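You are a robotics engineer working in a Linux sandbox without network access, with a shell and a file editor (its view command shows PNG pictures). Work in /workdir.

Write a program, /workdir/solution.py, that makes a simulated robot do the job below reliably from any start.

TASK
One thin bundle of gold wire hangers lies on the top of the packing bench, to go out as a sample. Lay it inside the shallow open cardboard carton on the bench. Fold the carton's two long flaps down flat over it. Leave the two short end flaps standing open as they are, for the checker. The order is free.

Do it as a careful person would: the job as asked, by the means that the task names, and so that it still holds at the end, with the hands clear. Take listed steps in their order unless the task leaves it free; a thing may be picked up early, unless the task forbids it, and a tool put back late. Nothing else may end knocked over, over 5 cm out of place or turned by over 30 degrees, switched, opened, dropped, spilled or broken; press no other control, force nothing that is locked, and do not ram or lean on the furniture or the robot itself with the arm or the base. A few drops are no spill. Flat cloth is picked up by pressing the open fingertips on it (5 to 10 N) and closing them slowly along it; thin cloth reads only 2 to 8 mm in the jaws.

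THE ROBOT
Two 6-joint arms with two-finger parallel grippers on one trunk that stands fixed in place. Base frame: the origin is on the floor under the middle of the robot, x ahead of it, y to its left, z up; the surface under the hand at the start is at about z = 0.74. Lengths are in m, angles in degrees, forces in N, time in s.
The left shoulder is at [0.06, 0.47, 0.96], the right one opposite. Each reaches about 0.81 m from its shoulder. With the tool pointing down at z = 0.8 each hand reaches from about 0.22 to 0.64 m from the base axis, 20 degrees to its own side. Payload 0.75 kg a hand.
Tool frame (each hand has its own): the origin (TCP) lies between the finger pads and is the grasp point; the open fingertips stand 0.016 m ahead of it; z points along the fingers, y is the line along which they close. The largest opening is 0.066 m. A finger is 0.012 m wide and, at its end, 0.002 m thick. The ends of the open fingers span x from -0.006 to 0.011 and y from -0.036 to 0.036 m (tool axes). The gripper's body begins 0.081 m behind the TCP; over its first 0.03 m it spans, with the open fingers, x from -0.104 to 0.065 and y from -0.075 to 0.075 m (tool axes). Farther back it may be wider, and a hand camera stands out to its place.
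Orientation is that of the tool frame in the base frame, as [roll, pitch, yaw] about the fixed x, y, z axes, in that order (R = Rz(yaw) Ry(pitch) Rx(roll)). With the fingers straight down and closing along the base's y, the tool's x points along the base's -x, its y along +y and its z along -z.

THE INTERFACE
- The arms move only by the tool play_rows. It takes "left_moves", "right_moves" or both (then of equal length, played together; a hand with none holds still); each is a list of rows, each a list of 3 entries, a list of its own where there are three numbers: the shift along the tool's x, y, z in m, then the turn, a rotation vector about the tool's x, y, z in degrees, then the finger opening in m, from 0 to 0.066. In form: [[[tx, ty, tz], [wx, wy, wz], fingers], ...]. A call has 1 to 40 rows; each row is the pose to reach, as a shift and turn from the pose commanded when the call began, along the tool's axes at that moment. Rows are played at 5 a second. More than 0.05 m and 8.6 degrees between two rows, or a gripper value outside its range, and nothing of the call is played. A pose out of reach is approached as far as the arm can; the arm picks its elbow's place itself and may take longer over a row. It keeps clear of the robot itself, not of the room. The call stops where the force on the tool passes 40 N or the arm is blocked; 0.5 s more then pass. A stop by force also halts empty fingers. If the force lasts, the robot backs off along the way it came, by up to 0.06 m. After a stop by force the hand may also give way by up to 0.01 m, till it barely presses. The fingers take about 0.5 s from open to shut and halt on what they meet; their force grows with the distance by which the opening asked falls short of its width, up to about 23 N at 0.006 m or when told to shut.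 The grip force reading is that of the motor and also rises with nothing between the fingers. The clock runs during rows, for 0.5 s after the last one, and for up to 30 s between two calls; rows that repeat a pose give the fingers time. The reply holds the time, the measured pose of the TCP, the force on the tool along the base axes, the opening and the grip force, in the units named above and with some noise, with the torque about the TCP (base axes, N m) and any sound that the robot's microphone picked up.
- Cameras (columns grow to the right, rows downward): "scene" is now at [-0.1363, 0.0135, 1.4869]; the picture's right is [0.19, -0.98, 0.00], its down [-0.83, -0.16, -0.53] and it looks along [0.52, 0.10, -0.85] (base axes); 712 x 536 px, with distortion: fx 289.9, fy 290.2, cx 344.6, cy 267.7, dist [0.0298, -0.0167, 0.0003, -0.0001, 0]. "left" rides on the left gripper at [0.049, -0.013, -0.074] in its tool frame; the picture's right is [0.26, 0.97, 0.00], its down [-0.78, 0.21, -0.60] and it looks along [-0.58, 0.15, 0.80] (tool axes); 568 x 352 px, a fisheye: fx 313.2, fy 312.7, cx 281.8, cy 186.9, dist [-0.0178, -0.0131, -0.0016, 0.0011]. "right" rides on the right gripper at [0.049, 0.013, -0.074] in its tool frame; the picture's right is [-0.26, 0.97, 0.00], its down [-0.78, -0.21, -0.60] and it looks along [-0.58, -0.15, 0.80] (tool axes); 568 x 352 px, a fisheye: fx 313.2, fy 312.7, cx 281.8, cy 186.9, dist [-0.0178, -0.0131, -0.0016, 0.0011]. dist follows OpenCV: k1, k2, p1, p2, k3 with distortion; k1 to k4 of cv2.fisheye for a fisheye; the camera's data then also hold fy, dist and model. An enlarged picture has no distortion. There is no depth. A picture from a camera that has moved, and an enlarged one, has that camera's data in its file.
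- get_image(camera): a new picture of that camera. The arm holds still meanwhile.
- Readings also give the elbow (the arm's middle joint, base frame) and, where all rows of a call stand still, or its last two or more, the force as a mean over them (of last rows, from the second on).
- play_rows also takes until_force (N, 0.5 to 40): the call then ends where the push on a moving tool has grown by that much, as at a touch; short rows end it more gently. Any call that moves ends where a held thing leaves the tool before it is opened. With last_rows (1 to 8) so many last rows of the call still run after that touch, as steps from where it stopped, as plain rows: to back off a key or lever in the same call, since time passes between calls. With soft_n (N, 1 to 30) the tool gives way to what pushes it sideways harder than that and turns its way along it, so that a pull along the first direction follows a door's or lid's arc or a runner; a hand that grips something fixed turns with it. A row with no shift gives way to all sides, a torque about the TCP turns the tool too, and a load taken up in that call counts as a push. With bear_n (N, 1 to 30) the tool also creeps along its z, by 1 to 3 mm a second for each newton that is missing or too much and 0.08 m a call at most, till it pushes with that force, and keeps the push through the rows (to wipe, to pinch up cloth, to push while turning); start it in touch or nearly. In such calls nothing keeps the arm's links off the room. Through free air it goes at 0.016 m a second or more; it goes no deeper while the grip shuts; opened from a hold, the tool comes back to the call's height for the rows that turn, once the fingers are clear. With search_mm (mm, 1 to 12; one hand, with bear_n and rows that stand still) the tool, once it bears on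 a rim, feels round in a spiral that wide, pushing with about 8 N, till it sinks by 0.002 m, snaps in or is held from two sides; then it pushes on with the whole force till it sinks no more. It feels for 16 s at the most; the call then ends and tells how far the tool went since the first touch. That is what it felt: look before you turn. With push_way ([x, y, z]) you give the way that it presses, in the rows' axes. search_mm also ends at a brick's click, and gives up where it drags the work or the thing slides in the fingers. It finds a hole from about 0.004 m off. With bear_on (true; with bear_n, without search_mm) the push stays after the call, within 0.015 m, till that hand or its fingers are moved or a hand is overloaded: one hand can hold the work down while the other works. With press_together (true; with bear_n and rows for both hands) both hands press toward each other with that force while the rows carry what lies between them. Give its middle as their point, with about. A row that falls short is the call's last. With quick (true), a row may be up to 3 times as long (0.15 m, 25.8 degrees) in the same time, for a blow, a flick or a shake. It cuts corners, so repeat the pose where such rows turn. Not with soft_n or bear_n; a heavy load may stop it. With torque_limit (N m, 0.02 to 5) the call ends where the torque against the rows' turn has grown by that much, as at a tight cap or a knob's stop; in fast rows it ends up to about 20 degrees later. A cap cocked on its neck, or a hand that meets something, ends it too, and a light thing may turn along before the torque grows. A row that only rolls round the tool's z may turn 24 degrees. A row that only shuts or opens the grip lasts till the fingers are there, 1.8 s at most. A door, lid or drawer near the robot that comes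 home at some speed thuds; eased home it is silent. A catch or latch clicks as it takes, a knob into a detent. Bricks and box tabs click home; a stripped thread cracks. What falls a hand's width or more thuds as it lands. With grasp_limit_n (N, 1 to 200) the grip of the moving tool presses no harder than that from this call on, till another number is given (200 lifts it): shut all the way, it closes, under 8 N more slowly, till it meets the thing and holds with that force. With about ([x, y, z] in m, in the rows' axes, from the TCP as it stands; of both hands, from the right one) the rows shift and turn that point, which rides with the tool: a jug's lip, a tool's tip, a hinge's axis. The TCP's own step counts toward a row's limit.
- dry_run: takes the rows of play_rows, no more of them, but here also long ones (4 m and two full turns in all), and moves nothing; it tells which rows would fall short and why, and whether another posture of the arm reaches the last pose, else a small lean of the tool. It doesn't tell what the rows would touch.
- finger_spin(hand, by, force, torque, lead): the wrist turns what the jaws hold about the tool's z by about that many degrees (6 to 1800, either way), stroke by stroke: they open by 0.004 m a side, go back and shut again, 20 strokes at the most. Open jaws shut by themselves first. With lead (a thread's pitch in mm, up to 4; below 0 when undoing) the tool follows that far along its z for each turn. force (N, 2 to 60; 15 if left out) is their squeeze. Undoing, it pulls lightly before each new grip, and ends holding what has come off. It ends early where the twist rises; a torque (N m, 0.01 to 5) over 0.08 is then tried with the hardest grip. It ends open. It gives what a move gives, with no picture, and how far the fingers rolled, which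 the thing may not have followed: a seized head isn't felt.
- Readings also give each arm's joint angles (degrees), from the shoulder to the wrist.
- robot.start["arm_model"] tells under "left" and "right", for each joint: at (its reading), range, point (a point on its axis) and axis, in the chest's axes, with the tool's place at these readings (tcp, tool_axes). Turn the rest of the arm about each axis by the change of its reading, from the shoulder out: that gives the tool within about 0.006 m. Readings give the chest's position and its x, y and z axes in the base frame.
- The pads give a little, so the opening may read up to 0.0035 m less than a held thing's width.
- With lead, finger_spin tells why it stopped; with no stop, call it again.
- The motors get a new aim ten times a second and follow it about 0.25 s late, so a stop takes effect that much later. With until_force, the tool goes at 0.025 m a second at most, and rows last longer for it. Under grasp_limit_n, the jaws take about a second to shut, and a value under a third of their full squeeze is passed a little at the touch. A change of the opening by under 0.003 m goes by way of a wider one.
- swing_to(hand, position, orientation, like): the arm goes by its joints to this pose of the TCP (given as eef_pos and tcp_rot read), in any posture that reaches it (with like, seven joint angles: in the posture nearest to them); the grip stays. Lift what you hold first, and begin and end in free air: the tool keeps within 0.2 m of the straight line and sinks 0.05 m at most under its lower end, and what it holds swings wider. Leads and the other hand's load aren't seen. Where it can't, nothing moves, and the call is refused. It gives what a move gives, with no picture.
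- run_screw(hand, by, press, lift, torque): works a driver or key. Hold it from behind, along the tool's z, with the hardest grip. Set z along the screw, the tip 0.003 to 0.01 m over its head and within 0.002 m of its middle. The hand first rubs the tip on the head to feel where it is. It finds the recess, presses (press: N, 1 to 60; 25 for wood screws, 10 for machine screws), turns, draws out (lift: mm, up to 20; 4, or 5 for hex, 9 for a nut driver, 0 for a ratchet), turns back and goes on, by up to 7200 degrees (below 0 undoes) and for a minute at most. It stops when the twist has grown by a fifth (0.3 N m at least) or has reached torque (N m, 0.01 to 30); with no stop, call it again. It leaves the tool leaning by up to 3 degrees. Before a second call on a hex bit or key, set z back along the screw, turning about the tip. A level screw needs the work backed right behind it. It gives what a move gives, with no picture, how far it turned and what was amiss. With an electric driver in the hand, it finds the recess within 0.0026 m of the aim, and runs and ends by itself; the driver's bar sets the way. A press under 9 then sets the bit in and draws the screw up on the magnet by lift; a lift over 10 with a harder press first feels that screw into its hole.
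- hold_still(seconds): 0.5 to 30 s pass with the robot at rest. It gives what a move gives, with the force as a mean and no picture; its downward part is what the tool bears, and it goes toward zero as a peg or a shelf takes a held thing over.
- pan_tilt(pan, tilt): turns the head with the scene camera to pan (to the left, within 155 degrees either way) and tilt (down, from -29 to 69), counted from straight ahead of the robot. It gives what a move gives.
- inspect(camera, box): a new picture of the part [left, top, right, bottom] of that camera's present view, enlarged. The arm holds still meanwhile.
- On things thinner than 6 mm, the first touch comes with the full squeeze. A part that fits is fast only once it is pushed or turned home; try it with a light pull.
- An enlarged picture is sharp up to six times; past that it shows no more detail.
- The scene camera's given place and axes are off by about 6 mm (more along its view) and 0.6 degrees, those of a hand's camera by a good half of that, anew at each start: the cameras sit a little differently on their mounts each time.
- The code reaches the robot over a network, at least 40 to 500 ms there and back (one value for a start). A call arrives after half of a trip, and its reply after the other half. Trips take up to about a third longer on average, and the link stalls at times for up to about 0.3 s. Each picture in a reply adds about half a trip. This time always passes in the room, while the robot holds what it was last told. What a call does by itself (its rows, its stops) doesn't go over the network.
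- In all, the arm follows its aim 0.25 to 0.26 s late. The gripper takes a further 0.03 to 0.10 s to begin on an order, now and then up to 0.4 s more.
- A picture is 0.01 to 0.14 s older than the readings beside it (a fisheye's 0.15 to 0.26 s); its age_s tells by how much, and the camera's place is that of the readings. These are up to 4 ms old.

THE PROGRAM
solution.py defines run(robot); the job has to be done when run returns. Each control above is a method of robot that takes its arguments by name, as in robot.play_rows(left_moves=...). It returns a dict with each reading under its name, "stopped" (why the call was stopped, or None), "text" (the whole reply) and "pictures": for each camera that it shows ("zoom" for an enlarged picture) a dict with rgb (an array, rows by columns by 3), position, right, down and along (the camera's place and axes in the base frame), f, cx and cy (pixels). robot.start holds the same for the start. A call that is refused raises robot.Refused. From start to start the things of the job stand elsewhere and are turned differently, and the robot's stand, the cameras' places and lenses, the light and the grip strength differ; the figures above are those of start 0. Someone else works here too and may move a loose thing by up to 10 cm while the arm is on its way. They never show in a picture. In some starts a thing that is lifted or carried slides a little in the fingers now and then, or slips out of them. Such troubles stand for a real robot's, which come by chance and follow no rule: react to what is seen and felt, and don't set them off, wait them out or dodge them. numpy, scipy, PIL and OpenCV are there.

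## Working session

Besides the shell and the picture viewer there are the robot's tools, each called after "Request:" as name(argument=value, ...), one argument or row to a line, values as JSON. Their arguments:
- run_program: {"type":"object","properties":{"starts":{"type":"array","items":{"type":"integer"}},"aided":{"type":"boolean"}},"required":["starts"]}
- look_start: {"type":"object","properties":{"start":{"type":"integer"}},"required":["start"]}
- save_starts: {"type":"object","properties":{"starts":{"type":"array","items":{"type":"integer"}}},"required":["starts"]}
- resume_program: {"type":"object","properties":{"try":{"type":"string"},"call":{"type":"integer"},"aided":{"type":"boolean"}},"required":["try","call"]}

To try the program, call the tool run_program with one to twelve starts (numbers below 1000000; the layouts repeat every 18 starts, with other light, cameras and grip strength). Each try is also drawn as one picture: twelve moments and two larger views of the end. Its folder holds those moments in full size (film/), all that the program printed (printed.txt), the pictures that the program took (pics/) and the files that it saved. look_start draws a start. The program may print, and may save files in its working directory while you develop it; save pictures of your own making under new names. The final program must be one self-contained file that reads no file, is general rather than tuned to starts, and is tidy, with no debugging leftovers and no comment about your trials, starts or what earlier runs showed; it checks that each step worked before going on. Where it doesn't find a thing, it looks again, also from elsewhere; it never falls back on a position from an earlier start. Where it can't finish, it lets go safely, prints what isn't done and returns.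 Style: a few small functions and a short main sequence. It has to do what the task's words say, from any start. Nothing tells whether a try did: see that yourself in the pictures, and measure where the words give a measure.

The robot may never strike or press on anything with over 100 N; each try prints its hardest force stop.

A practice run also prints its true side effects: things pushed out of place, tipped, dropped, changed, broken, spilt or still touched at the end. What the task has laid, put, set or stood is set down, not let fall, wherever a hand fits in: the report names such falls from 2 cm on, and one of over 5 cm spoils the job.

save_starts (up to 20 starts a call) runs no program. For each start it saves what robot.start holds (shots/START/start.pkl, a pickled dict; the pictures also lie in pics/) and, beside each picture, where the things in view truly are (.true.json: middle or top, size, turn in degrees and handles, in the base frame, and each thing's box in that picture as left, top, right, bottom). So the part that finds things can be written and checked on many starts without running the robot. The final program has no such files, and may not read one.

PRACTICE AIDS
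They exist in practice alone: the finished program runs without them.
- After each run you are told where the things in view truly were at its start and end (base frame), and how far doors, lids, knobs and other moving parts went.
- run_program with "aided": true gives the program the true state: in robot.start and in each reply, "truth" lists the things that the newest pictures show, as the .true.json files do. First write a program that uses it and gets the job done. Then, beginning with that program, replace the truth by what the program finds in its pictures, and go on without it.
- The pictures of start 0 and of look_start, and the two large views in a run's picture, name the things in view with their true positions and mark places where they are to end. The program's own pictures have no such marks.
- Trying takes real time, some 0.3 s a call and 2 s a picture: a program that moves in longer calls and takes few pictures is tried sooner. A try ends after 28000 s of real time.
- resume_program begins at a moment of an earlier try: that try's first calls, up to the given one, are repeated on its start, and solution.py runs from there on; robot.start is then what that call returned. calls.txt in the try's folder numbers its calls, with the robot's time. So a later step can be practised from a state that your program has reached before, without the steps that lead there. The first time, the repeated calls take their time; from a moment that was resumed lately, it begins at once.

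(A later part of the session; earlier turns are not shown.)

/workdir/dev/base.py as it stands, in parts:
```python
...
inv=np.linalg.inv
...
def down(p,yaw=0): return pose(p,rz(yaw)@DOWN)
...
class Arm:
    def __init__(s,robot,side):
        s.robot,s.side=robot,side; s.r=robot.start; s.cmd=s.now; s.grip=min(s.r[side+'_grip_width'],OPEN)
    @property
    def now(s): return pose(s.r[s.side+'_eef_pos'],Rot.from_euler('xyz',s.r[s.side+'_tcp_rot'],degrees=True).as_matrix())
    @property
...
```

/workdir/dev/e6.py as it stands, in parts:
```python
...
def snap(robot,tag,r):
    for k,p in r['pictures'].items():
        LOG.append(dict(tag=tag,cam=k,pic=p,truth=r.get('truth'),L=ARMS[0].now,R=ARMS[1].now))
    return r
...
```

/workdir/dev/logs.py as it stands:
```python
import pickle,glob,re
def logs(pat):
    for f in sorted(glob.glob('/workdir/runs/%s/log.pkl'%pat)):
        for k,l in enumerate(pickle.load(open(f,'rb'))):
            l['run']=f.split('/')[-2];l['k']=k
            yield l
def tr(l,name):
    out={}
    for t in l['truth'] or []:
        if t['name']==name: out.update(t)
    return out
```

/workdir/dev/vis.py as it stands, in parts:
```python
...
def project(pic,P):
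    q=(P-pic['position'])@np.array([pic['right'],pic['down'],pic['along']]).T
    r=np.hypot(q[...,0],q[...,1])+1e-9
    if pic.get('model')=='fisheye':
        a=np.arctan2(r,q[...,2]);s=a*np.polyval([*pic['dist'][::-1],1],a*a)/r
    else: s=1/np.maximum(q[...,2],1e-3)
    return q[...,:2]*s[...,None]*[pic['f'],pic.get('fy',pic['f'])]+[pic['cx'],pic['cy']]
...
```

```bash
cd /workdir && cat > dev/sol.py <<'E'
"""Lay the bundle of gold hangers in the open carton and fold its two long flaps over it.

The left hand lifts the bundle and passes it to the right hand, which reaches the carton.
Both things are found by fitting their shapes to the colours in the pictures.

Lengths are in m, angles in degrees. A "state" is x, y, z, roll, pitch, yaw in the base frame;
the carton's state goes on with the angles of its four flaps (0 upright, 90 flat).
The bundle's frame: x along its bottom bar, y toward its hook, origin in its middle.
The carton's frame: x along its length, origin in its middle, level with the long hinges.
"""
import itertools

import cv2
import numpy as np
from numpy.linalg import inv, norm
from scipy.spatial.transform import Rotation

RNG = np.random.default_rng(0)


class Setback(Exception):
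    """A step did not work."""


# ---------------------------------------------------------------- geometry

def pose(x=0, y=0, z=0, roll=0, pitch=0, yaw=0):
    """A 4x4 pose; arrays give a stack of them."""
    state = np.stack(np.broadcast_arrays(x, y, z, roll, pitch, yaw), -1).astype(float)
    matrix = np.tile(np.eye(4), state.shape[:-1] + (1, 1))
    matrix[..., :3, 3] = state[..., :3]
    matrix[..., :3, :3] = Rotation.from_euler('xyz', state[..., 3:], degrees=True).as_matrix()
    return matrix


def rotation(frame):
    return Rotation.from_matrix(frame[:3, :3])


def state_of(frame):
    return np.r_[frame[:3, 3], rotation(frame).as_euler('xyz', degrees=True)]


def place(states, points):
    """Points of a thing, in the base frame, for one state or for many."""
    frames = pose(*states.T[:6])
    return points @ frames[..., :3, :3].swapaxes(-1, -2) + frames[..., None, :3, 3]


def unit(vectors):
    return vectors / norm(vectors, axis=-1, keepdims=True)


def ramp(values, low, high):
    return np.clip((values - low) / (high - low), 0, 1)


# ---------------------------------------------------------------- shapes

def wire_model():
    """Points along the middle of the bundled wires, and the wires' direction at each."""
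    half = np.array([(0, 24), (13, 13), (30, 3), (189, -71), (193, -75), (195, -80),
                     (195, -85), (192, -90), (187, -92.5), (0, -92.5)])
    hook = [(0, 24), (0, 46)] + [(0.5 + 20 * np.sin(a), 72 - 20 * np.cos(a))
                                 for a in np.radians(range(45, 300, 40))]
    points, directions = [], []
    for line in (half, half * [-1, 1], hook):
        line = np.pad(line, ((0, 0), (0, 1))) / 1000
        for a, b in zip(line, line[1:]):
            count = max(1, round(norm(b - a) / 0.008))
            points += [a + (b - a) * (k + 0.5) / count for k in range(count)]
            directions += [unit(b - a)] * count
    return np.array(points), np.array(directions)


WIRE, WIRE_DIRECTION = wire_model()
WIRE_HALF_WIDTH, WIRE_HALF_HEIGHT = 0.0032, 0.012
BENCH = 0.74
HINGE_HEIGHT = 0.077
HINGE_Y, FLAP_LENGTH = 0.103, 0.097
LYING = -0.056  # the middle of a bundle that lies on the carton's floor, in the carton's frame
BODY = np.array(list(itertools.product((-0.2125, 0.2125), (-0.105, 0.105), (-HINGE_HEIGHT, -0.002))))
FLAPS = [  # outward direction, middle of the hinge, half width, length
    ((0, 1, 0), (0, HINGE_Y, 0), 0.2085, FLAP_LENGTH),
    ((0, -1, 0), (0, -HINGE_Y, 0), 0.2085, FLAP_LENGTH),
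    ((1, 0, 0), (0.2105, 0, -0.005), 0.1, 0.095),
    ((-1, 0, 0), (-0.2105, 0, -0.005), 0.1, 0.095)]


def carton_corners(states):
    """For each state, the eight corners of the body and then four for each flap."""
    parts = [np.tile(BODY, (len(states), 1, 1))]
    for angle, (outward, hinge, half, length) in zip(np.radians(states.T[6:]), FLAPS):
        along = np.cross(outward, (0, 0, half))
        up = length * (np.outer(np.cos(angle), (0, 0, 1)) - np.outer(np.sin(angle), outward))
        parts.append(hinge + np.stack([0 * up + along, up + along, up - along, 0 * up - along], 1))
    return place(states, np.concatenate(parts, 1))


# ---------------------------------------------------------------- pictures

def project(picture, points):
    axes = np.array([picture['right'], picture['down'], picture['along']])
    rays = (points - picture['position']) @ axes.T
    if picture.get('model') == 'fisheye':
        radius = np.hypot(rays[..., 0], rays[..., 1]) + 1e-9
        angle = np.arctan2(radius, rays[..., 2])
        scale = angle * np.polyval([*picture['dist'][::-1], 1], angle ** 2) / radius
    else:
        scale = 1 / np.maximum(rays[..., 2], 1e-3)
    focal = [picture['f'], picture.get('fy', picture['f'])]
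    return rays[..., :2] * scale[..., None] * focal + [picture['cx'], picture['cy']]


def sample(image, pixels):
    return cv2.remap(image, pixels.astype(np.float32), None, cv2.INTER_LINEAR,
                     borderMode=cv2.BORDER_REPLICATE)


def log_colours(picture):
    """Logarithms of red, green and blue; the offset undoes the toe of the sRGB curve."""
    smooth = cv2.GaussianBlur(picture['rgb'].astype(np.float32), (0, 0), 0.7)
    return [np.log(channel + 14) for channel in cv2.split(smooth)]


def gold_and_card(picture):
    """How much each pixel looks like gold wire, and how much like cardboard (0 to 1)."""
    r, g, b = log_colours(picture)
    grey = g - b <= max(0.42, np.percentile(g - b, 5))
    grey &= g >= np.median(g[grey])
    red, yellow = (tint - np.median(tint[grey]) for tint in (r - g, g - b))
    gold = ramp(0.45 * yellow - red, 0.02, 0.11) * ramp(red, -0.12, -0.05)
    return gold, ramp(yellow, 0.15, 0.35) * (1 - gold)


def bundle_score(picture, blur, near):
    """A function that rates bundle states close to `near`: gold on the wire and none beside it."""
    gold = cv2.GaussianBlur(gold_and_card(picture)[0], (0, 0), blur)
    rays = WIRE - (inv(pose(*near)) @ [*picture['position'], 1])[:3]
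    distance = norm(rays, axis=1)
    across = unit(np.cross(WIRE_DIRECTION, rays))
    edge = WIRE_HALF_WIDTH * norm(across[:, :2], axis=1) + WIRE_HALF_HEIGHT * abs(across[:, 2])
    margin = 1.5 * blur * distance / picture['f']
    inner, outer = np.maximum(edge - margin, 0), edge + margin
    probes = np.concatenate([WIRE + across * d[:, None] for d in (inner, -inner, outer, -outer)])
    pixels = project(picture, place(near, WIRE))
    weight = (((pixels > 0) & (pixels < gold.shape[::-1])).all(1) + 1e-6) / distance
    weights = np.kron([0.5, 0.5, -0.5, -0.5], weight / weight.sum())
    return lambda states: sample(gold, project(picture, place(states, probes))) @ weights


def carton_score(picture, blur, near):
    """A function that rates carton states: cardboard just inside the outline and none outside."""
    scale = min(1, 1.5 / blur)
    card = cv2.resize(gold_and_card(picture)[1], None, fx=scale, fy=scale, interpolation=cv2.INTER_AREA)
    perimeter = 1.6 * scale * picture['f'] / norm(near[:3] - picture['position'])
    rim = (card - cv2.GaussianBlur(card, (0, 0), 2 * blur * scale)) / (0.8 * blur * scale * perimeter)

    def covered(corners):
        mask = np.zeros(rim.shape, np.uint8)
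        for face in (cv2.convexHull(corners[:8]), *corners[8:].reshape(4, 4, 2)):
            cv2.fillConvexPoly(mask, face, 1, shift=4)
        return cv2.mean(rim, mask)[0] * cv2.countNonZero(mask)

    def score(states):
        pixels = (project(picture, carton_corners(states)) + 0.5) * scale - 0.5
        return np.array([covered(c) for c in (16 * pixels).round().astype(np.int32)])
    return score


def fit(scorer, picture, guess, spread, blurs=(16, 8, 4, 2)):
    """The best state within a few `spread` of the guess, and its score (cross-entropy search)."""
    offset, covariance = np.zeros(len(guess)), np.eye(len(guess))
    for blur in blurs:
        score = scorer(picture, blur, guess + offset * spread)
        for _ in range(8):
            trials = RNG.multivariate_normal(offset, covariance, 200)
            merit = score(guess + trials * spread) - 0.003 * (trials ** 2).sum(1)
            best = trials[np.argsort(-merit)[:25]]
            covariance = (covariance + (best - offset).T @ (best - offset) / len(best)) / 2
            offset = best.mean(0)
        covariance = 2 * covariance + 0.001 * np.eye(len(guess))
    state = guess + offset * spread
    return state, score(state[None])[0]


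def track(scorer, picture, guess, tight, wide):
    """Fit close to the guess, unless a place farther off explains the picture clearly better."""
    near = fit(scorer, picture, guess, tight, blurs=(6, 2))
    far = max((fit(scorer, picture, guess, wide) for _ in range(2)), key=lambda result: result[1])
    return far if far[1] > near[1] + 0.05 else near


def search(scorer, picture, lying, spread):
    """Look over the whole bench for a thing that lies as in the state `lying`."""
    states = np.tile(lying, (20000, 1))
    states[:, [0, 1, 5]] = RNG.uniform((0.2, -0.5, -180), (0.7, 0.8, 180), (len(states), 3))
    score = scorer(picture, 5, np.r_[picture['position'][:2] + [0.1, 0], lying[2:]])
    scores = np.concatenate([score(batch) for batch in np.split(states, 40)])
    fits = [fit(scorer, picture, states[k], spread, blurs=(4, 2)) for k in np.argsort(-scores)[:5]]
    return max(fits, key=lambda result: result[1])[0]


def lies_flat(picture, carton, side):
    """Does a plain face cover this half of the carton and end at the darker gap in the middle?"""
    x, y = np.meshgrid(np.arange(-0.15, 0.15, 0.002), np.arange(-0.002, 0.085, 0.002))
    grid = np.stack([x, side * y, 0 * x + 0.002], -1)
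    light = sample(log_colours(picture)[1], project(picture, place(carton, grid)))
    face, gap = light[10:], light[:7]
    return (np.percentile(abs(face[3:] - face[:-3]), 99) < 0.1
            and np.median(face[0] - gap.min(0)) > 0.15)


# ---------------------------------------------------------------- the robot

HEAD_VIEWS = [(10, 54), (35, 54), (-15, 54), (10, 42)]
OPEN, SHUT = 0.066, 0.0
WRIST_LENGTH, WRIST_REACH = 0.2, 0.585


class Head:
    """The scene camera."""

    def __init__(self, robot):
        self.robot = robot
        self.picture = None

    def look(self, pan, tilt):
        self.robot.pan_tilt(pan=pan, tilt=tilt)
        self.picture = self.robot.get_image(camera='scene')['pictures']['scene']
        return self.picture

    def zoom(self, centre, radius):
        """An enlarged picture of a ball in the room."""
        size = np.array(self.picture['rgb'].shape[1::-1])
        corners = itertools.product((-radius, radius), (-radius, radius), (0,))
        ring = project(self.picture, centre[:3] + np.array(list(corners)) * 0.8)
        box = np.clip([ring.min(0), ring.max(0)], 0, size).astype(int)
        return self.robot.inspect(camera='scene', box=box.ravel().tolist())['pictures']['zoom']


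class Arm:
    """One arm. `grasp` is where its hand holds the bundle, in the bundle's frame."""

    def __init__(self, robot, side, shoulder, rest, grasp):
        self.robot, self.side, self.rest, self.grasp = robot, side, rest, grasp
        self.shoulder = np.array(shoulder)
        self.reading = robot.start
        self.aim, self.opening = self.now, OPEN

    @property
    def now(self):
        return pose(*self.reading[self.side + '_eef_pos'], *self.reading[self.side + '_tcp_rot'])

    @property
    def holding(self):
        return self.opening == SHUT and self.reading[self.side + '_grip_width'] > 0.003

    def stretch(self, frame):
        """The distance from shoulder to wrist with the hand at this pose."""
        return norm((frame @ [0, 0, -WRIST_LENGTH, 1])[:3] - self.shoulder)

    def picture(self):
        self.wait()
        return self.robot.get_image(camera=self.side)['pictures'][self.side]

    def wait(self):
        self.reading = self.robot.hold_still(seconds=0.5)

    def play(self, goal, step, rows=1):
        """Go straight to a pose in one call; tell why it was stopped, if it was."""
        change = inv(self.aim) @ goal
        shift, turn = change[:3, 3], rotation(change).as_rotvec(degrees=True)
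        rows = int(np.clip(np.ceil(max(norm(shift) / step, norm(turn) / (250 * step))), rows, 40))
        moves = [[(shift * k / rows).tolist(), (turn * k / rows).tolist(), self.opening]
                 for k in range(1, rows + 1)]
        self.reading = self.robot.play_rows(**{self.side + '_moves': moves})
        self.aim = self.now if self.reading['stopped'] else goal
        return self.reading['stopped']

    def move(self, goal, step=0.03):
        """Go to a pose. Joint friction alone can trip the force stop, so go on more slowly."""
        held = self.holding
        for slower in (1, 2, 3):
            stopped = self.play(goal, step / slower)
            if held and not self.holding:
                raise Setback('the bundle slipped out of the %s hand' % self.side)
            if not stopped:
                return
        raise Setback('the %s arm is blocked' % self.side)

    def steer(self, goal, step=0.012):
        """Go the rest of the way to a pose, making up for how far the soft arm trails its aim."""
        self.move(goal @ inv(self.now) @ self.aim, step)

    def grip(self, opening):
        self.opening = opening
        self.play(self.aim, 0.01, rows=4)

    def lower(self, limit):
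        """Go down in small steps until the hand no longer follows; tell whether it came to rest."""
        for _ in range(round(limit / 0.006)):
            if self.play(pose(z=-0.006) @ self.aim, 0.004) or (self.now - self.aim)[2, 3] > 0.013:
                return True
        return False

    def park(self):
        self.move(pose(z=max(0.0, 1.03 - self.aim[2, 3])) @ self.aim)
        self.opening = OPEN
        self.move(self.rest)


# ---------------------------------------------------------------- finding the things

BUNDLE_ON_BENCH = np.array([0, 0, BENCH + 0.014, 0, 0, 0])
CARTON_ON_BENCH = np.array([0, 0, BENCH + HINGE_HEIGHT, 0, 0, 0, -20, -20, -30, -30])
BUNDLE_LOOSE = np.array([0.015, 0.015, 0.008, 3, 3, 5])
BUNDLE_TIGHT = np.array([0.005, 0.005, 0.003, 1.5, 1.5, 1.5])
BUNDLE_SWUNG = np.array([0.015, 0.015, 0.015, 8, 14, 7])
CARTON_LOOSE = np.array([0.03, 0.03, 0.005, 0.5, 0.5, 6, 10, 10, 10, 10])
CARTON_TIGHT = np.array([0.006, 0.006, 0.002, 0.2, 0.2, 1.5, 3, 3, 2, 2])
BUNDLE_SEEN, CARTON_SEEN = 0.15, 0.3


def find(head, name, scorer, lying, spread, radius):
    """Search the bench for a thing, turning the head elsewhere as long as it is not seen."""
    for view in HEAD_VIEWS:
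        state = search(scorer, head.look(*view), lying, spread)
        state, score = fit(scorer, head.zoom(state, radius), state, spread, blurs=(8, 4, 2))
        if score > 0.3:
            return state
    raise Setback('the %s was not found' % name)


def follow_carton(picture, carton):
    carton, score = track(carton_score, picture, carton, CARTON_TIGHT, CARTON_LOOSE)
    if score < CARTON_SEEN:
        raise Setback('the carton is not where it stood')
    return carton


def look_at_held(head, arm):
    """The pose of the bundle that hangs in this hand."""
    arm.wait()
    guess = state_of(arm.now @ inv(arm.grasp) @ pose(roll=7))
    state, score = track(bundle_score, head.zoom(guess, 0.3), guess, BUNDLE_LOOSE, BUNDLE_SWUNG)
    if score < BUNDLE_SEEN or not arm.holding:
        raise Setback('the bundle is not seen in the %s hand' % arm.side)
    return pose(*state)


# ---------------------------------------------------------------- the steps

HANDOVER = pose(0.31, 0.01, 1.02, -9, -4, -105)


def take(arm, bundle, back):
    """Home in on the bundle with the hand's camera, from `back` (a shift of the bundle), and grip it."""
    for _ in range(3):
        before = arm.now
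        state, score = fit(bundle_score, arm.picture(), state_of(bundle), [0.012] * 3 + [3] * 3)
        if score < 0.2:
            raise Setback('the bundle is not in front of the %s hand' % arm.side)
        bundle = pose(*state)
        above = bundle @ pose(*back) @ arm.grasp
        if norm((above - before)[:3, 3]) < 0.008:
            break
        arm.steer(above)
    for share in (0.4, 0):
        arm.steer(bundle @ pose(*np.multiply(back, share)) @ arm.grasp)
    arm.grip(SHUT)
    if not arm.holding:
        raise Setback('the %s hand closed on nothing' % arm.side)


def pick_up(head, arm, bundle):
    arm.move(pose(z=0.2) @ bundle @ arm.grasp)
    arm.opening = 0.055
    arm.move(pose(z=0.05) @ bundle @ arm.grasp, 0.02)
    take(arm, bundle, (0, 0, 0.05))
    arm.source = arm.aim
    arm.move(pose(z=0.05) @ arm.aim, 0.012)
    arm.move(pose(z=0.2) @ arm.aim, 0.02)
    if look_at_held(head, arm)[2, 2] < np.cos(np.radians(25)):
        raise Setback('the bundle hangs askew')


def hand_over(head, giver, taker):
    giver.move(HANDOVER @ giver.grasp, 0.02)
    bundle = look_at_held(head, giver)
    back = (0.026, -0.012, 0.053)
    taker.move(bundle @ pose(0.1, -0.012, 0.09) @ taker.grasp)
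    taker.move(bundle @ pose(*back) @ taker.grasp, 0.02)
    take(taker, bundle, back)
    giver.grip(0.05)
    giver.move(giver.aim @ pose(z=-0.08))
    giver.park()


def lay_in(head, arm, carton):
    """Lower the bundle bar first, slide the bar to its wall, then let the hook down."""
    hold = inv(look_at_held(head, arm)) @ arm.now

    def bundle_at(y, height, tilt):
        return pose(*carton[:3], yaw=carton[5] + turn) @ pose(0, y, LYING + height, roll=tilt)

    def cost(turn):
        yaw = (carton[5] + turn + 100 + 180) % 360 - 180
        return arm.stretch(pose(*carton[:2], 1.0, yaw=carton[5] + turn) @ hold) + (abs(yaw) > 130)

    turn = min((0, 180), key=cost)
    arm.move(bundle_at(0.01, 0.245, 15) @ hold, 0.02)
    for height in (0.19, 0.14, 0.10, 0.07):
        arm.wait()
        picture = head.zoom(carton + np.eye(10)[2] * 0.06, 0.38)
        carton = follow_carton(picture, carton)
        state, score = track(bundle_score, picture, state_of(arm.now @ inv(hold)), BUNDLE_TIGHT, BUNDLE_SWUNG)
        if score > BUNDLE_SEEN:
            hold = inv(pose(*state)) @ arm.now
        arm.steer(bundle_at(0.01, height, 15) @ hold)
    for height, tilt in ((0.06, 15), (0.04, 12), (0.02, 6), (0.006, 1)):
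        arm.steer(bundle_at(-0.01, height, tilt) @ hold, 0.007)
    arm.lower(0.036)
    arm.grip(0.03)
    arm.park()
    return carton


def check_laid(head, carton):
    picture = head.zoom(carton, 0.38)
    carton = follow_carton(picture, carton)
    fits = [track(bundle_score, picture, state_of(pose(*carton[:6]) @ pose(z=LYING, yaw=turn)),
                  BUNDLE_TIGHT, BUNDLE_SWUNG) for turn in (0, 180)]
    state, score = max(fits, key=lambda result: result[1])
    top = place(state_of(inv(pose(*carton[:6])) @ pose(*state)), WIRE)[:, 2].max()
    if score < BUNDLE_SEEN or top > -0.02:
        raise Setback('the bundle does not lie on the floor of the carton')
    return carton


def fingertip(arm, point, heading):
    """The pose that puts the shut fingertips at a point, leaning only as much as the reach needs."""
    toward = unit((arm.shoulder - point) * [1, 1, 0])
    for lean in range(45):
        frame = pose(*point)
        frame[:3, :3] = Rotation.from_rotvec(lean * np.cross((0, 0, 1), toward), degrees=True).as_matrix()
        frame = frame @ pose(z=0.016, roll=180, yaw=heading) if lean == 0 else frame @ pose(roll=180, yaw=heading) @ pose(z=-0.016)
        if arm.stretch(frame) < WRIST_REACH:
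            break
    return frame


def fold(head, arms, carton, side):
    """Sweep one long flap (side +1 or -1) over with a shut hand and press it flat."""
    index = 6 if side > 0 else 7
    carton = follow_carton(head.zoom(carton, 0.38), carton)
    outside = HINGE_Y + FLAP_LENGTH * np.sin(np.radians(max(10, -carton[index]))) + 0.04

    def cost(choice):
        arm, x = choice
        point = place(carton, np.array([[x, side * outside, 0]]))[0]
        crowded = max(0, min(point[0] - 0.33, -0.15 - point[1]))  # toward the stacked boxes
        return norm(point - arm.shoulder) + 0.5 * abs(x) + 3 * crowded

    arm, x = min(itertools.product(arms, (-0.14, -0.07, 0, 0.07, 0.14)), key=cost)
    heading = carton[5] + 90 * np.sign(pose(*carton[:6])[:3, 1] @ (arm.shoulder - carton[:3]))
    path = [(x, outside, 0.2), (x, outside, 0.125), (x, outside, 0.055), (x, 0.12, 0.06),
            (0.9 * x, 0.07, 0.06), (0.8 * x, 0.045, 0.04), (0.7 * x, 0.04, 0.012)]
    arm.opening = SHUT
    for k, point in enumerate(place(carton, np.array(path) * [1, side, 1])):
        arm.move(fingertip(arm, point, heading), 0.03 if k < 2 else 0.015)
    arm.lower(0.048)
    arm.park()
    folded = carton.copy()
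    folded[index] = 90
    picture = head.zoom(carton, 0.38)
    folded = follow_carton(picture, folded)
    if not lies_flat(picture, folded, side):
        raise Setback('a long flap does not lie flat')
    return folded


def pack(head, left, right):
    carton = find(head, 'carton', carton_score, CARTON_ON_BENCH, CARTON_LOOSE, 0.38)
    bundle = pose(*find(head, 'bundle', bundle_score, BUNDLE_ON_BENCH, BUNDLE_LOOSE, 0.3))
    arm = min((left, right), key=lambda arm: arm.stretch(bundle @ arm.grasp))
    if arm.stretch(bundle @ arm.grasp) > WRIST_REACH:
        raise Setback('the bundle is out of reach')
    pick_up(head, arm, bundle)
    if arm is left:
        hand_over(head, left, right)
    return check_laid(head, lay_in(head, right, carton))


def let_go(arm):
    if arm.holding and arm.source is not None:
        arm.move(pose(z=0.25) @ arm.source, 0.02)
        arm.move(pose(z=0.02) @ arm.source, 0.015)
        arm.lower(0.06)
    arm.grip(0.05)
    arm.source = None
    arm.park()


def persist(arms, tries, step, *arguments):
    for left_over in reversed(range(tries)):
        try:
            return step(*arguments)
        except Setback as setback:
            print('Setback:', setback)
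            for arm in arms[::-1]:
                let_go(arm)
            if not left_over:
                raise


def run(robot):
    head = Head(robot)
    left = Arm(robot, 'left', (0.06, 0.47, 0.96), pose(0.3, 0.45, 1.08, 180, 0, 180),
               pose(-0.026, 0.005, 0.007, 180, -25, 25))
    right = Arm(robot, 'right', (0.06, -0.47, 0.96), pose(0.2, -0.33, 1.12, 180, 0, 180),
                pose(0.028, 0.004, 0.006, 180, 28, -25))
    arms = (left, right)
    left.source = right.source = None
    try:
        right.park()
        left.park()
        carton = persist(arms, 4, pack, head, left, right)
        for side in sorted((1, -1), key=lambda side: side * np.sin(np.radians(carton[5]))):
            carton = persist(arms, 2, fold, head, arms, carton, side)
        print('Done.')
    except Setback as setback:
        print('Not done:', setback)
E
python - <<'E'
s=open('/workdir/dev/sol.py').read()
s=s.replace("        frame = frame @ pose(z=0.016, roll=180, yaw=heading) if lean == 0 else frame @ pose(roll=180, yaw=heading) @ pose(z=-0.016)\n","        frame = frame @ pose(z=0.016, roll=180, yaw=heading)\n")
open('/workdir/dev/sol.py','w').write(s)
E
cat > dev/t4.py <<'E'
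import sys,time;sys.path.insert(0,'/workdir/dev')
from logs import *
import sol,numpy as np
from sol import *
for l in list(logs('009*'))+list(logs('010*')):
    if l['tag']=='wide':
        t=time.time();c=search(carton_score,l['pic'],CARTON_ON_BENCH,CARTON_LOOSE);t1=time.time();b=search(bundle_score,l['pic'],BUNDLE_ON_BENCH,BUNDLE_LOOSE)
        C=tr(l,'sample carton');B=tr(l,'thin hanger bundle')
        print(l['run'],c.round(3)[[0,1,2,5]],C.get('centre'),C['yaw'],'|',b.round(3)[[0,1,2,5]],B['centre'],B['yaw'],round(t1-t,1),round(time.time()-t1,1))
    if l['tag']=='carton': 
        C=tr(l,'sample carton');car=fit(carton_score,l['pic'],np.r_[C['centre'][:2],.817,0,0,C['yaw'],-20,-20,-30,-30],CARTON_LOOSE)[0]
    if l['tag'] in('folded','laid','f75'):
        a=[tr(l,'sample carton %s flap'%n).get('now',-20) for n in ('back','front')]
        for side,k in((1,6),(-1,7)):
            g=car.copy();g[6:8]=a;g[k]=90
            g,s=track(carton_score,l['pic'],g,CARTON_TIGHT,CARTON_LOOSE)
            print('  ',l['tag'],a[k-6],lies_flat(l['pic'],g,side),round(s,2))
E
python dev/t4.py
```

```text
009_start0 [ 4.080e-01 -6.400e-02  8.130e-01 -7.132e+01] None -72.0 | [  0.377   0.505   0.758 -90.446] [0.378, 0.503, 0.754] -90.0 5.3 3.0Traceback (most recent call last):
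  File "/workdir/dev/t4.py", line 11, in <module>
    C=tr(l,'sample carton');car=fit(carton_score,l['pic'],np.r_[C['centre'][:2],.817,0,0,C['yaw'],-20,-20,-30,-30],CARTON_LOOSE)[0]
                                                                ~^^^^^^^^^^
KeyError: 'centre'
```

```bash
cd /workdir && sed -i "s/C\['centre'\]\[:2\]/(C.get('centre') or C['top'])[:2]/; s/C.get('centre'),C/C.get('centre') or C['top'],C/; s/^from sol import \*/from sol import *\nnp.set_printoptions(suppress=True,linewidth=200)/" dev/t4.py && python dev/t4.py
```

```text
009_start0 [  0.408  -0.064   0.813 -71.32 ] [0.397, -0.067, 0.748] -72.0 | [  0.377   0.505   0.758 -90.446] [0.378, 0.503, 0.754] -90.0 5.5 2.8
   laid -10.0 False 0.5
   laid -20.6 False 0.77
   f75 78.9 False 0.66
   f75 -20.6 False 0.65
   folded 90.0 True 0.68
   folded -20.6 False 0.67
   f75 89.9 False 0.49
   f75 -19.4 False 0.47
   folded 89.9 True 0.67
   folded -15.1 False 0.66
010_start19 [  0.494  -0.069   0.814 -71.667] [0.492, -0.063, 0.748] -71.0 | [  0.374   0.447   0.756 -90.721] [0.378, 0.453, 0.754] -90.0 5.1 3.2
   laid -9.9 False 0.53
   laid -21.5 False 0.76
   f75 75.5 False 0.69
   f75 -21.5 False 0.67
   folded 90.0 True 0.71
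   folded -21.5 False 0.69
   f75 89.9 False 0.56
   f75 74.0 False 0.56
   folded 89.9 True 0.72
   folded 90.0 True 0.72
010_start21 [  0.446  -0.003   0.809 127.291] [0.436, -0.009, 0.748] -52.0 | [  0.384   0.509   0.752 -91.039] [0.378, 0.503, 0.754] -90.0 5.6 3.1
010_start21 [  0.433  -0.007   0.815 127.424] [0.438, -0.01, 0.748] -53.0 | [  0.407   0.072   0.76  -81.072] [0.354, 0.063, 0.827] -82.0 6.0 3.7
010_start23 [  0.464  -0.135   0.819 173.727] [0.46, -0.132, 0.748] 173.0 | [  0.424   0.502   0.759 -90.531] [0.428, 0.503, 0.754] -90.0 7.8 3.4
010_start23 [ 0.466 -0.137  0.817 -6.255] [0.46, -0.132, 0.748] 173.0 | [  0.419   0.504   0.751 -91.126] [0.417, 0.5, 0.754] -91.0 6.4 3.8
010_start23 [  0.464  -0.135   0.818 173.718] [0.46, -0.132, 0.748] 173.0 | [  0.425   0.5     0.752 -92.566] [0.424, 0.497, 0.754] -92.0 5.0 3.3
010_start28 [   0.536   -0.225    0.812 -161.974] [0.526, -0.219, 0.748] 17.0 | [  0.483   0.401   0.751 -91.089] [0.478, 0.403, 0.754] -90.0 6.2 2.8
010_start28 [   0.535   -0.224    0.814 -161.995] [0.526, -0.219, 0.748] 17.0 | [   0.381    0.014    0.75  -110.671] [0.374, 0.016, 0.753] -111.0 4.7 2.9
010_start29 [  0.462  -0.124   0.81  -30.273] [0.459, -0.129, 0.748] 150.0 | [  0.421   0.506   0.755 -90.158] [0.428, 0.503, 0.754] -90.0 5.8 3.3
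   laid -10.0 False 0.64
   laid -20.0 False 0.45
   f75 -10.0 False 0.51
   f75 69.5 False 0.52
   folded -10.0 False 0.6
   folded 90.0 True 0.61
   f75 75.0 False 0.59
   f75 89.9 False 0.59
   folded 90.0 True 0.63
   folded 89.8 True 0.63
010_start30 [   0.481   -0.041    0.823 -170.843] [0.472, -0.033, 0.748] 9.0 | [  0.486   0.5     0.759 -91.496] [0.478, 0.503, 0.754] -90.0 6.6 4.0
   laid -9.9 False 0.44
   laid -20.2 False 0.37
   f75 -9.9 False 0.28
   f75 74.5 False 0.45
   folded -9.9 False 0.37
   folded 89.9 True 0.54
   f75 72.8 False 0.46
   f75 89.9 False 0.46
   folded 90.0 True 0.54
   folded 89.8 True 0.54
```

```bash
cd /workdir && cat > dev/wrap.py <<'E'


# ================================================================ DEV LOGGING
import pickle as _pk, sys as _sys, traceback as _tb
np.set_printoptions(suppress=True, linewidth=250)
_LOG=[];_FITS=[];_ST={}
def _tr(truth,name):
    out={}
    for t in truth or []:
        if t['name']==name: out.update(t)
    return out
def _tag():
    f=_sys._getframe(2);names=[]
    while f is not None:
        if f.f_code.co_name in('find','look_at_held','take','pick_up','hand_over','lay_in','check_laid','fold','let_go','park','lower','grip','set_down','pack'): names.append(f.f_code.co_name)
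        f=f.f_back
    return '/'.join(n for n in names[::-1] if n!='pack')
def _brief(truth):
    b=_tr(truth,'thin hanger bundle');c=_tr(truth,'sample carton')
    return 'B %s %s tilt %s z%s C %s %s fl %s'%(b.get('centre'),b.get('yaw'),b.get('tilt'),b.get('foot_top_z'),(c.get('centre') or c.get('top') or [0])[:2],c.get('yaw'),[_tr(truth,'sample carton %s flap'%n).get('now') for n in('back','front','right','left')])
class _Proxy:
    def __init__(s,robot): s._r=robot;s.start=robot.start;s.Refused=robot.Refused;s.n=0
    def __getattr__(s,name):
        def call(**kw):
            r=getattr(s._r,name)(**kw);s.n+=1;tag=_tag()
            if 'left_eef_pos' in r: _ST['r']=r
            for k,p in (r.get('pictures') or {}).items():
                p['_k']=len(_LOG)
                _LOG.append(dict(tag=tag,cam=k,pic=p,truth=r.get('truth'),n=s.n,L=pose(*_ST['r']['left_eef_pos'],*_ST['r']['left_tcp_rot']),R=pose(*_ST['r']['right_eef_pos'],*_ST['r']['right_tcp_rot']),fits=[]))
                if r.get('truth'): print('  #%d pic %s %s %s'%(s.n,k,tag,_brief(r['truth'])))
            _ST['n']=s.n;_ST['tag']=tag
            return r
        return call
_play=Arm.play
def _play2(s,goal,*a,**k):
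    st=_play(s,goal,*a,**k);r=s.reading;g=lambda n:r[s.side+'_'+n]
    print('#%d t%.0f %s %s at %s err %s %s F %s w %s q %s %s'%(_ST['n'],r['clock'],_ST['tag'],s.side[0],g('eef_pos'),((s.now-goal)[:3,3]*1000).round().astype(int),rotation(s.now@inv(goal)).as_rotvec(degrees=True).round(1),np.round(g('contact_force')).astype(int),g('grip_width'),np.delete(np.round(g('joint angles')),2).astype(int),('STOP '+st) if st else ''),('| '+_brief(r['truth'])) if r.get('truth') and('lay_in' in _ST['tag'] or 'fold' in _ST['tag'] or 'grip' in _ST['tag']) else '')
    return st
Arm.play=_play2
_fit=fit;_track=track;_depth=[0]
def _note(kind,scorer,pic,guess,res):
    if pic is not None and '_k' in pic: _LOG[pic['_k']]['fits'].append((kind,scorer.__name__,guess,res))
    if pic['rgb'].shape[0]!=536: print('    %s %s score %.2f state %s d %s'%(kind,scorer.__name__[:6],res[1],res[0].round(3),((res[0]-guess)[:6]*[1000,1000,1000,1,1,1]).round(1)))
def fit(scorer,pic,guess,*a,**k):
    res=_fit(scorer,pic,guess,*a,**k)
    if not _depth[0]: _note('fit',scorer,pic,guess,res)
    return res
def track(scorer,pic,guess,*a,**k):
    _depth[0]+=1;res=_track(scorer,pic,guess,*a,**k);_depth[0]-=1
    _note('track',scorer,pic,guess,res)
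    return res
_run=run
def run(robot):
    _ST['r']=robot.start
    try: _run(_Proxy(robot))
    finally: _pk.dump(_LOG,open('log.pkl','wb'))
E
cat dev/sol.py dev/wrap.py > solution.py; python -c "import solution"; rm -rf __pycache__
```

```text
(no output)
```

Request:
run_program(
  starts=[36,39],
  aided=true,
)

```text
start 36: the program ran to its end; ended at 189 s after 86 calls; force stops 0; side effects: none; picture: runs/011_start36/film.png
truly, at the start (base frame, m): thin hanger bundle middle [0.378, 0.503, 0.754], turned -90.0 degrees; sample carton top [0.397, -0.067, 0.748], turned -72.0 degrees; sample carton back flap middle [0.503, -0.032, 0.864], turned to -10.0 degrees (shut 90.0, open 0.0); sample carton front flap middle [0.284, -0.104, 0.862], turned to -20.0 degrees (shut 90.0, open 0.0); sample carton left flap middle [0.323, 0.155, 0.853], turned to -30.0 degrees (shut 90.0, open 0.0); sample carton right flap middle [0.471, -0.289, 0.853], turned to -30.0 degrees (shut 90.0, open 0.0); sample carton middle [0.397, -0.067, 0.777], turned -72.0 degrees; old returns label middle [0.45, -0.46, 1.011], turned -86.0 degrees; marker pen middle [0.41, 0.305, 0.749], turned -35.0 degrees; rubber stamp middle [0.5, 0.3, 0.779], turned -90.0 degrees; print key middle [0.659, 0.312, 0.832], slid to -0.0 (shut 0.0, open 0.003); lot card middle [0.415, 0.435, 0.74], turned -87.0 degrees; wire hanger middle [0.725, 0.015, 0.887], turned -90.0 degrees; sealed cardboard box middle [0.548, -0.522, 0.942], turned -92.0 degrees
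truly, at the end (base frame, m): thin hanger bundle middle [0.405, -0.062, 0.761], turned -71.0 degrees; sample carton top [0.403, -0.064, 0.748], turned -71.0 degrees; sample carton back flap middle [0.524, -0.022, 0.858], turned to -31.5 degrees (shut 90.0, open 0.0); sample carton front flap middle [0.29, -0.102, 0.862], turned to -20.0 degrees (shut 90.0, open 0.0); old returns label middle [0.45, -0.46, 1.011], turned -86.0 degrees; lot card middle [0.413, 0.434, 0.74], turned -87.0 degrees; sample carton left flap middle [0.327, 0.158, 0.853], turned to -30.0 degrees (shut 90.0, open 0.0); marker pen middle [0.41, 0.305, 0.749], turned -35.0 degrees; sample carton right flap middle [0.479, -0.285, 0.853], turned to -30.0 degrees (shut 90.0, open 0.0); sponge middle [0.53, 0.485, 0.756]; rubber stamp middle [0.5, 0.3, 0.779], turned -90.0 degrees; sealed cardboard box middle [0.548, -0.522, 0.942], turned -92.0 degrees; printer power switch middle [0.658, 0.377, 0.834], slid to 0.0 (shut 0.0, open 0.016)
truly, parts that move: sample carton back flap turns from 90 (shut) to 0 (open) degrees: -10 at the start, -31.5 to -10 on the way, -31.5 at the end; sample carton front flap turns from 90 (shut) to 0 (open) degrees: -20 at the start, -20 to -20 on the way, -20 at the end; sample carton left flap turns from 90 (shut) to 0 (open) degrees: -30 at the start, -30 to -30 on the way, -30 at the end; sample carton right flap turns from 90 (shut) to 0 (open) degrees: -30 at the start, -30 to -30 on the way, -30 at the end; print key slides from 0 (shut) to 3 (open) mm: -0 at the start, -0 to -0 on the way, -0 at the end; printer power switch slides from 0 (shut) to 16 (open) mm: 0 at the start, 0 to 0 on the way, 0 at the end; label drawer slides from 0 (shut) to 340 (open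) mm: 0 at the start, 0 to 0 on the way, 0 at the end; printer lid turns from 0 (shut) to 105 (open) degrees: -0 at the start, -0 to -0 on the way, -0 at the end
62, 0.761] -71.0 tilt 0 z[0.748, 0.775] C [0.403, -0.064] -71.0 fl [-31.5, -20.0, None, -30.0]
#74 t163 let_go/park r at [0.1998, -0.3287, 1.1193] err [ 0  1 -1] [ 0.3 -0.1  0.1] F [ 1  2 -2] w 0.0499 q [ 45 -29 106   0 103  45]  
#75 t164 let_go/park r at [0.1999, -0.3289, 1.1193] err [ 0  1 -1] [ 0.3 -0.1  0. ] F [ 0  1 -2] w 0.066 q [ 45 -29 106   0 103  45]  
#76 t166 let_go/grip l at [0.5359, 0.1406, 1.0278] err [-1  1  4] [-0.3 -0.  -0.3] F [-16  12  -5] w 0.0495 q [35 37 42  0 85 53]  | B [0.405, -0.062, 0.761] -71.0 tilt 0 z[0.748, 0.775] C [0.403, -0.064] -71.0 fl [-31.5, -20.0, None, -30.0]
#77 t167 let_go/park l at [0.5359, 0.1407, 1.0338] err [-1  1  4] [-0.3 -0.  -0.3] F [-20  15 -10] w 0.0495 q [35 38 40  0 86 53]  
#78 t171 let_go/park l at [0.3019, 0.4482, 1.0784] err [ 2 -2 -2] [-1.1  0.3  0. ] F [10 -1  5] w 0.0657 q [  4 -22 108   1  94   4]  
  #79 pic zoom fold B [0.405, -0.062, 0.761] -71.0 tilt 0 z[0.748, 0.775] C [0.403, -0.064] -71.0 fl [-31.5, -20.0, -30.0, -30.0]
    track carton score 0.80 state [  0.405  -0.056   0.811  -0.851   0.184 -71.016 -27.239 -24.617 -34.47  -30.241] d [ 0.1 -0.2 -0.6 -0.   0.   0. ]
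#80 t179 fold l at [0.5344, 0.1427, 1.0258] err [-2  3  2] [-0.4  0.2 -0.2] F [-19  12  -8] w 0.0 q [34 36 44  1 84 53]  | B [0.405, -0.062, 0.761] -71.0 tilt 0 z[0.748, 0.775] C [0.403, -0.064] -71.0 fl [-31.5, -20.0, None, -30.0]
Setback: the bundle slipped out of the left hand
#81 t181 let_go/grip r at [0.1995, -0.3294, 1.1201] err [-1  1  0] [ 0.4 -0.1  0. ] F [1 2 1] w 0.0498 q [ 45 -29 106   0 103  45]  | B [0.405, -0.062, 0.761] -71.0 tilt 0 z[0.748, 0.775] C [0.403, -0.064] -71.0 fl [-31.5, -20.0, None, -30.0]
#82 t182 let_go/park r at [0.1994, -0.3294, 1.1201] err [-1  1  0] [ 0.4 -0.1  0. ] F [3 0 2] w 0.0498 q [ 45 -29 106   0 103  45]  
#83 t183 let_go/park r at [0.1994, -0.3294, 1.1201] err [-1  1  0] [ 0.4 -0.1  0. ] F [2 1 1] w 0.0661 q [ 45 -29 106   0 103  45]  
#84 t185 let_go/grip l at [0.5355, 0.1407, 1.024] err [-1  1  0] [-0.6 -0.  -0.3] F [ 8 -6  7] w 0.0503 q [34 36 44  1 83 53]  | B [0.405, -0.062, 0.761] -71.0 tilt 0 z[0.748, 0.775] C [0.403, -0.064] -71.0 fl [-31.5, -20.0, None, -30.0]
#85 t186 let_go/park l at [0.5347, 0.1412, 1.0309] err [-2  1  1] [-0.6 -0.  -0.3] F [-20  14  -9] w 0.0503 q [34 37 42  1 85 53]  
#86 t189 let_go/park l at [0.3034, 0.4504, 1.0779] err [ 3  0 -2] [-1.3  0.3 -0.1] F [10  0  5] w 0.0661 q [  4 -22 108   1  93   4]  
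Not done: the bundle slipped out of the left hand

start 39: the program ran to its end; ended at 172 s after 83 calls; force stops 0; side effects: none; picture: runs/011_start39/film.png
truly, at the start (base frame, m): thin hanger bundle middle [0.378, 0.503, 0.754], turned -90.0 degrees; sample carton top [0.436, -0.009, 0.748], turned -52.0 degrees; sample carton back flap middle [0.524, 0.059, 0.864], turned to -10.0 degrees (shut 90.0, open 0.0); sample carton front flap middle [0.342, -0.082, 0.862], turned to -20.0 degrees (shut 90.0, open 0.0); sample carton left flap middle [0.293, 0.177, 0.853], turned to -30.0 degrees (shut 90.0, open 0.0); sample carton middle [0.436, -0.009, 0.777], turned -52.0 degrees; sample carton right flap middle [0.579, -0.195, 0.853], turned to -30.0 degrees (shut 90.0, open 0.0); marker pen middle [0.41, 0.305, 0.749], turned -35.0 degrees; rubber stamp middle [0.5, 0.3, 0.779], turned -90.0 degrees; old returns label middle [0.45, -0.46, 1.011], turned -86.0 degrees; lot card middle [0.415, 0.435, 0.74], turned -87.0 degrees; print key middle [0.659, 0.312, 0.832], slid to -0.0 (shut 0.0, open 0.003); wire hanger middle [0.725, 0.015, 0.887], turned -90.0 degrees; printer power switch middle [0.658, 0.377, 0.834], slid to 0.0 (shut 0.0, open 0.016)
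truly, at the end (base frame, m): thin hanger bundle middle [0.439, -0.008, 0.761], turned -52.0 degrees; sample carton top [0.435, -0.01, 0.748], turned -52.0 degrees; sample carton back flap middle [0.531, 0.064, 0.861], turned to -21.7 degrees (shut 90.0, open 0.0); sample carton front flap middle [0.341, -0.082, 0.862], turned to -20.0 degrees (shut 90.0, open 0.0); old returns label middle [0.45, -0.46, 1.011], turned -86.0 degrees; sample carton left flap middle [0.293, 0.176, 0.853], turned to -29.8 degrees (shut 90.0, open 0.0); lot card middle [0.415, 0.435, 0.74], turned -87.0 degrees; marker pen middle [0.41, 0.305, 0.749], turned -35.0 degrees; sponge middle [0.53, 0.485, 0.756]; rubber stamp middle [0.5, 0.3, 0.779], turned -90.0 degrees; sealed cardboard box middle [0.548, -0.522, 0.942], turned -92.0 degrees; printer power switch middle [0.658, 0.377, 0.834], slid to 0.0 (shut 0.0, open 0.016)
truly, parts that move: sample carton back flap turns from 90 (shut) to 0 (open) degrees: -10 at the start, -21.7 to -10 on the way, -21.7 at the end; sample carton front flap turns from 90 (shut) to 0 (open) degrees: -20 at the start, -20 to -20 on the way, -20 at the end; sample carton left flap turns from 90 (shut) to 0 (open) degrees: -30 at the start, -30 to -29.8 on the way, -29.8 at the end; sample carton right flap turns from 90 (shut) to 0 (open) degrees: -30 at the start, -30.1 to -30 on the way, -30.1 at the end; print key slides from 0 (shut) to 3 (open) mm: -0 at the start, -0 to -0 on the way, -0 at the end; printer power switch slides from 0 (shut) to 16 (open) mm: 0 at the start, 0 to 0 on the way, 0 at the end; label drawer slides from 0 (shut) to 340 (open) mm: 0 at the start, 0 to 0 on the way, 0 at the end; printer lid turns from 0 (shut) to 105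 (open) degrees: -0 at the start, -0 to -0 on the way, -0 at the end
0.761] -52.0 tilt 0 z[0.748, 0.775] C [0.435, -0.01] -52.0 fl [-21.7, -20.0, None, -29.8]
#71 t150 let_go/park r at [0.1976, -0.3335, 1.1054] err [ -2  -4 -15] [ 0.6 -0.3  0. ] F [ 1  3 -1] w 0.0498 q [ 44 -31 110   0 100  45]  
#72 t151 let_go/park r at [0.1975, -0.3336, 1.1054] err [ -3  -4 -15] [ 0.6 -0.3  0. ] F [ 1  0 -2] w 0.0657 q [ 44 -31 110   0 100  45]  
#73 t152 let_go/grip l at [0.4766, 0.2099, 1.0331] err [-1  2  2] [-0.5  0.  -0.2] F [-14   9  -6] w 0.0499 q [32 28 56  0 96 68]  | B [0.439, -0.008, 0.761] -52.0 tilt 0 z[0.748, 0.775] C [0.435, -0.01] -52.0 fl [-21.7, -20.0, None, -29.8]
#74 t153 let_go/park l at [0.4766, 0.2099, 1.0331] err [-1  2  2] [-0.5  0.  -0.2] F [-12   8  -5] w 0.0499 q [32 28 56  0 96 68]  
#75 t156 let_go/park l at [0.303, 0.4492, 1.0771] err [ 3 -1 -3] [-0.7  0.5  0.2] F [11 -2  5] w 0.0659 q [  4 -21 108   1  94   4]  
  #76 pic zoom fold B [0.439, -0.008, 0.761] -52.0 tilt 0 z[0.748, 0.775] C [0.435, -0.01] -52.0 fl [-21.7, -20.0, None, -29.8]
    track carton score 0.80 state [  0.421  -0.01    0.816  -0.307  -0.069 -53.141 -19.466 -22.489 -30.683 -29.507] d [-0.1  0.2 -0.2 -0.   0.  -0. ]
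#77 t163 fold l at [0.4778, 0.2104, 1.0327] err [0 2 2] [-0.3  0.1 -0.2] F [-17  11  -9] w 0.0003 q [32 28 55  0 97 68]  | B [0.439, -0.008, 0.761] -52.0 tilt 0 z[0.748, 0.775] C [0.435, -0.01] -52.0 fl [-21.7, -20.0, None, -29.8]
Setback: the bundle slipped out of the left hand
#78 t165 let_go/grip r at [0.1974, -0.3336, 1.1061] err [ -3  -4 -14] [ 0.6 -0.3  0. ] F [1 2 1] w 0.0499 q [ 44 -31 110   0 100  45]  | B [0.439, -0.008, 0.761] -52.0 tilt 0 z[0.748, 0.775] C [0.435, -0.01] -52.0 fl [-21.7, -20.0, None, -29.8]
#79 t166 let_go/park r at [0.1974, -0.3336, 1.1062] err [ -3  -4 -14] [ 0.6 -0.3  0. ] F [ 0  0 -1] w 0.0499 q [ 44 -31 110   0 100  45]  
#80 t166 let_go/park r at [0.1975, -0.3336, 1.1062] err [ -3  -4 -14] [ 0.6 -0.3  0. ] F [-1  1  0] w 0.066 q [ 44 -31 110   0 100  45]  
#81 t168 let_go/grip l at [0.479, 0.2093, 1.0332] err [1 1 3] [-0.4  0.1 -0.2] F [-14   9  -6] w 0.05 q [32 28 54  0 97 68]  | B [0.439, -0.008, 0.761] -52.0 tilt 0 z[0.748, 0.775] C [0.435, -0.01] -52.0 fl [-21.7, -20.0, None, -29.8]
#82 t169 let_go/park l at [0.479, 0.2092, 1.0332] err [1 1 3] [-0.4  0.1 -0.2] F [-13   8  -5] w 0.05 q [32 28 54  0 97 68]  
#83 t172 let_go/park l at [0.305, 0.4493, 1.0773] err [ 5 -1 -3] [-0.8  0.5  0.1] F [11 -1  4] w 0.0659 q [  4 -21 108   1  94   4]  
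Not done: the bundle slipped out of the left hand
```

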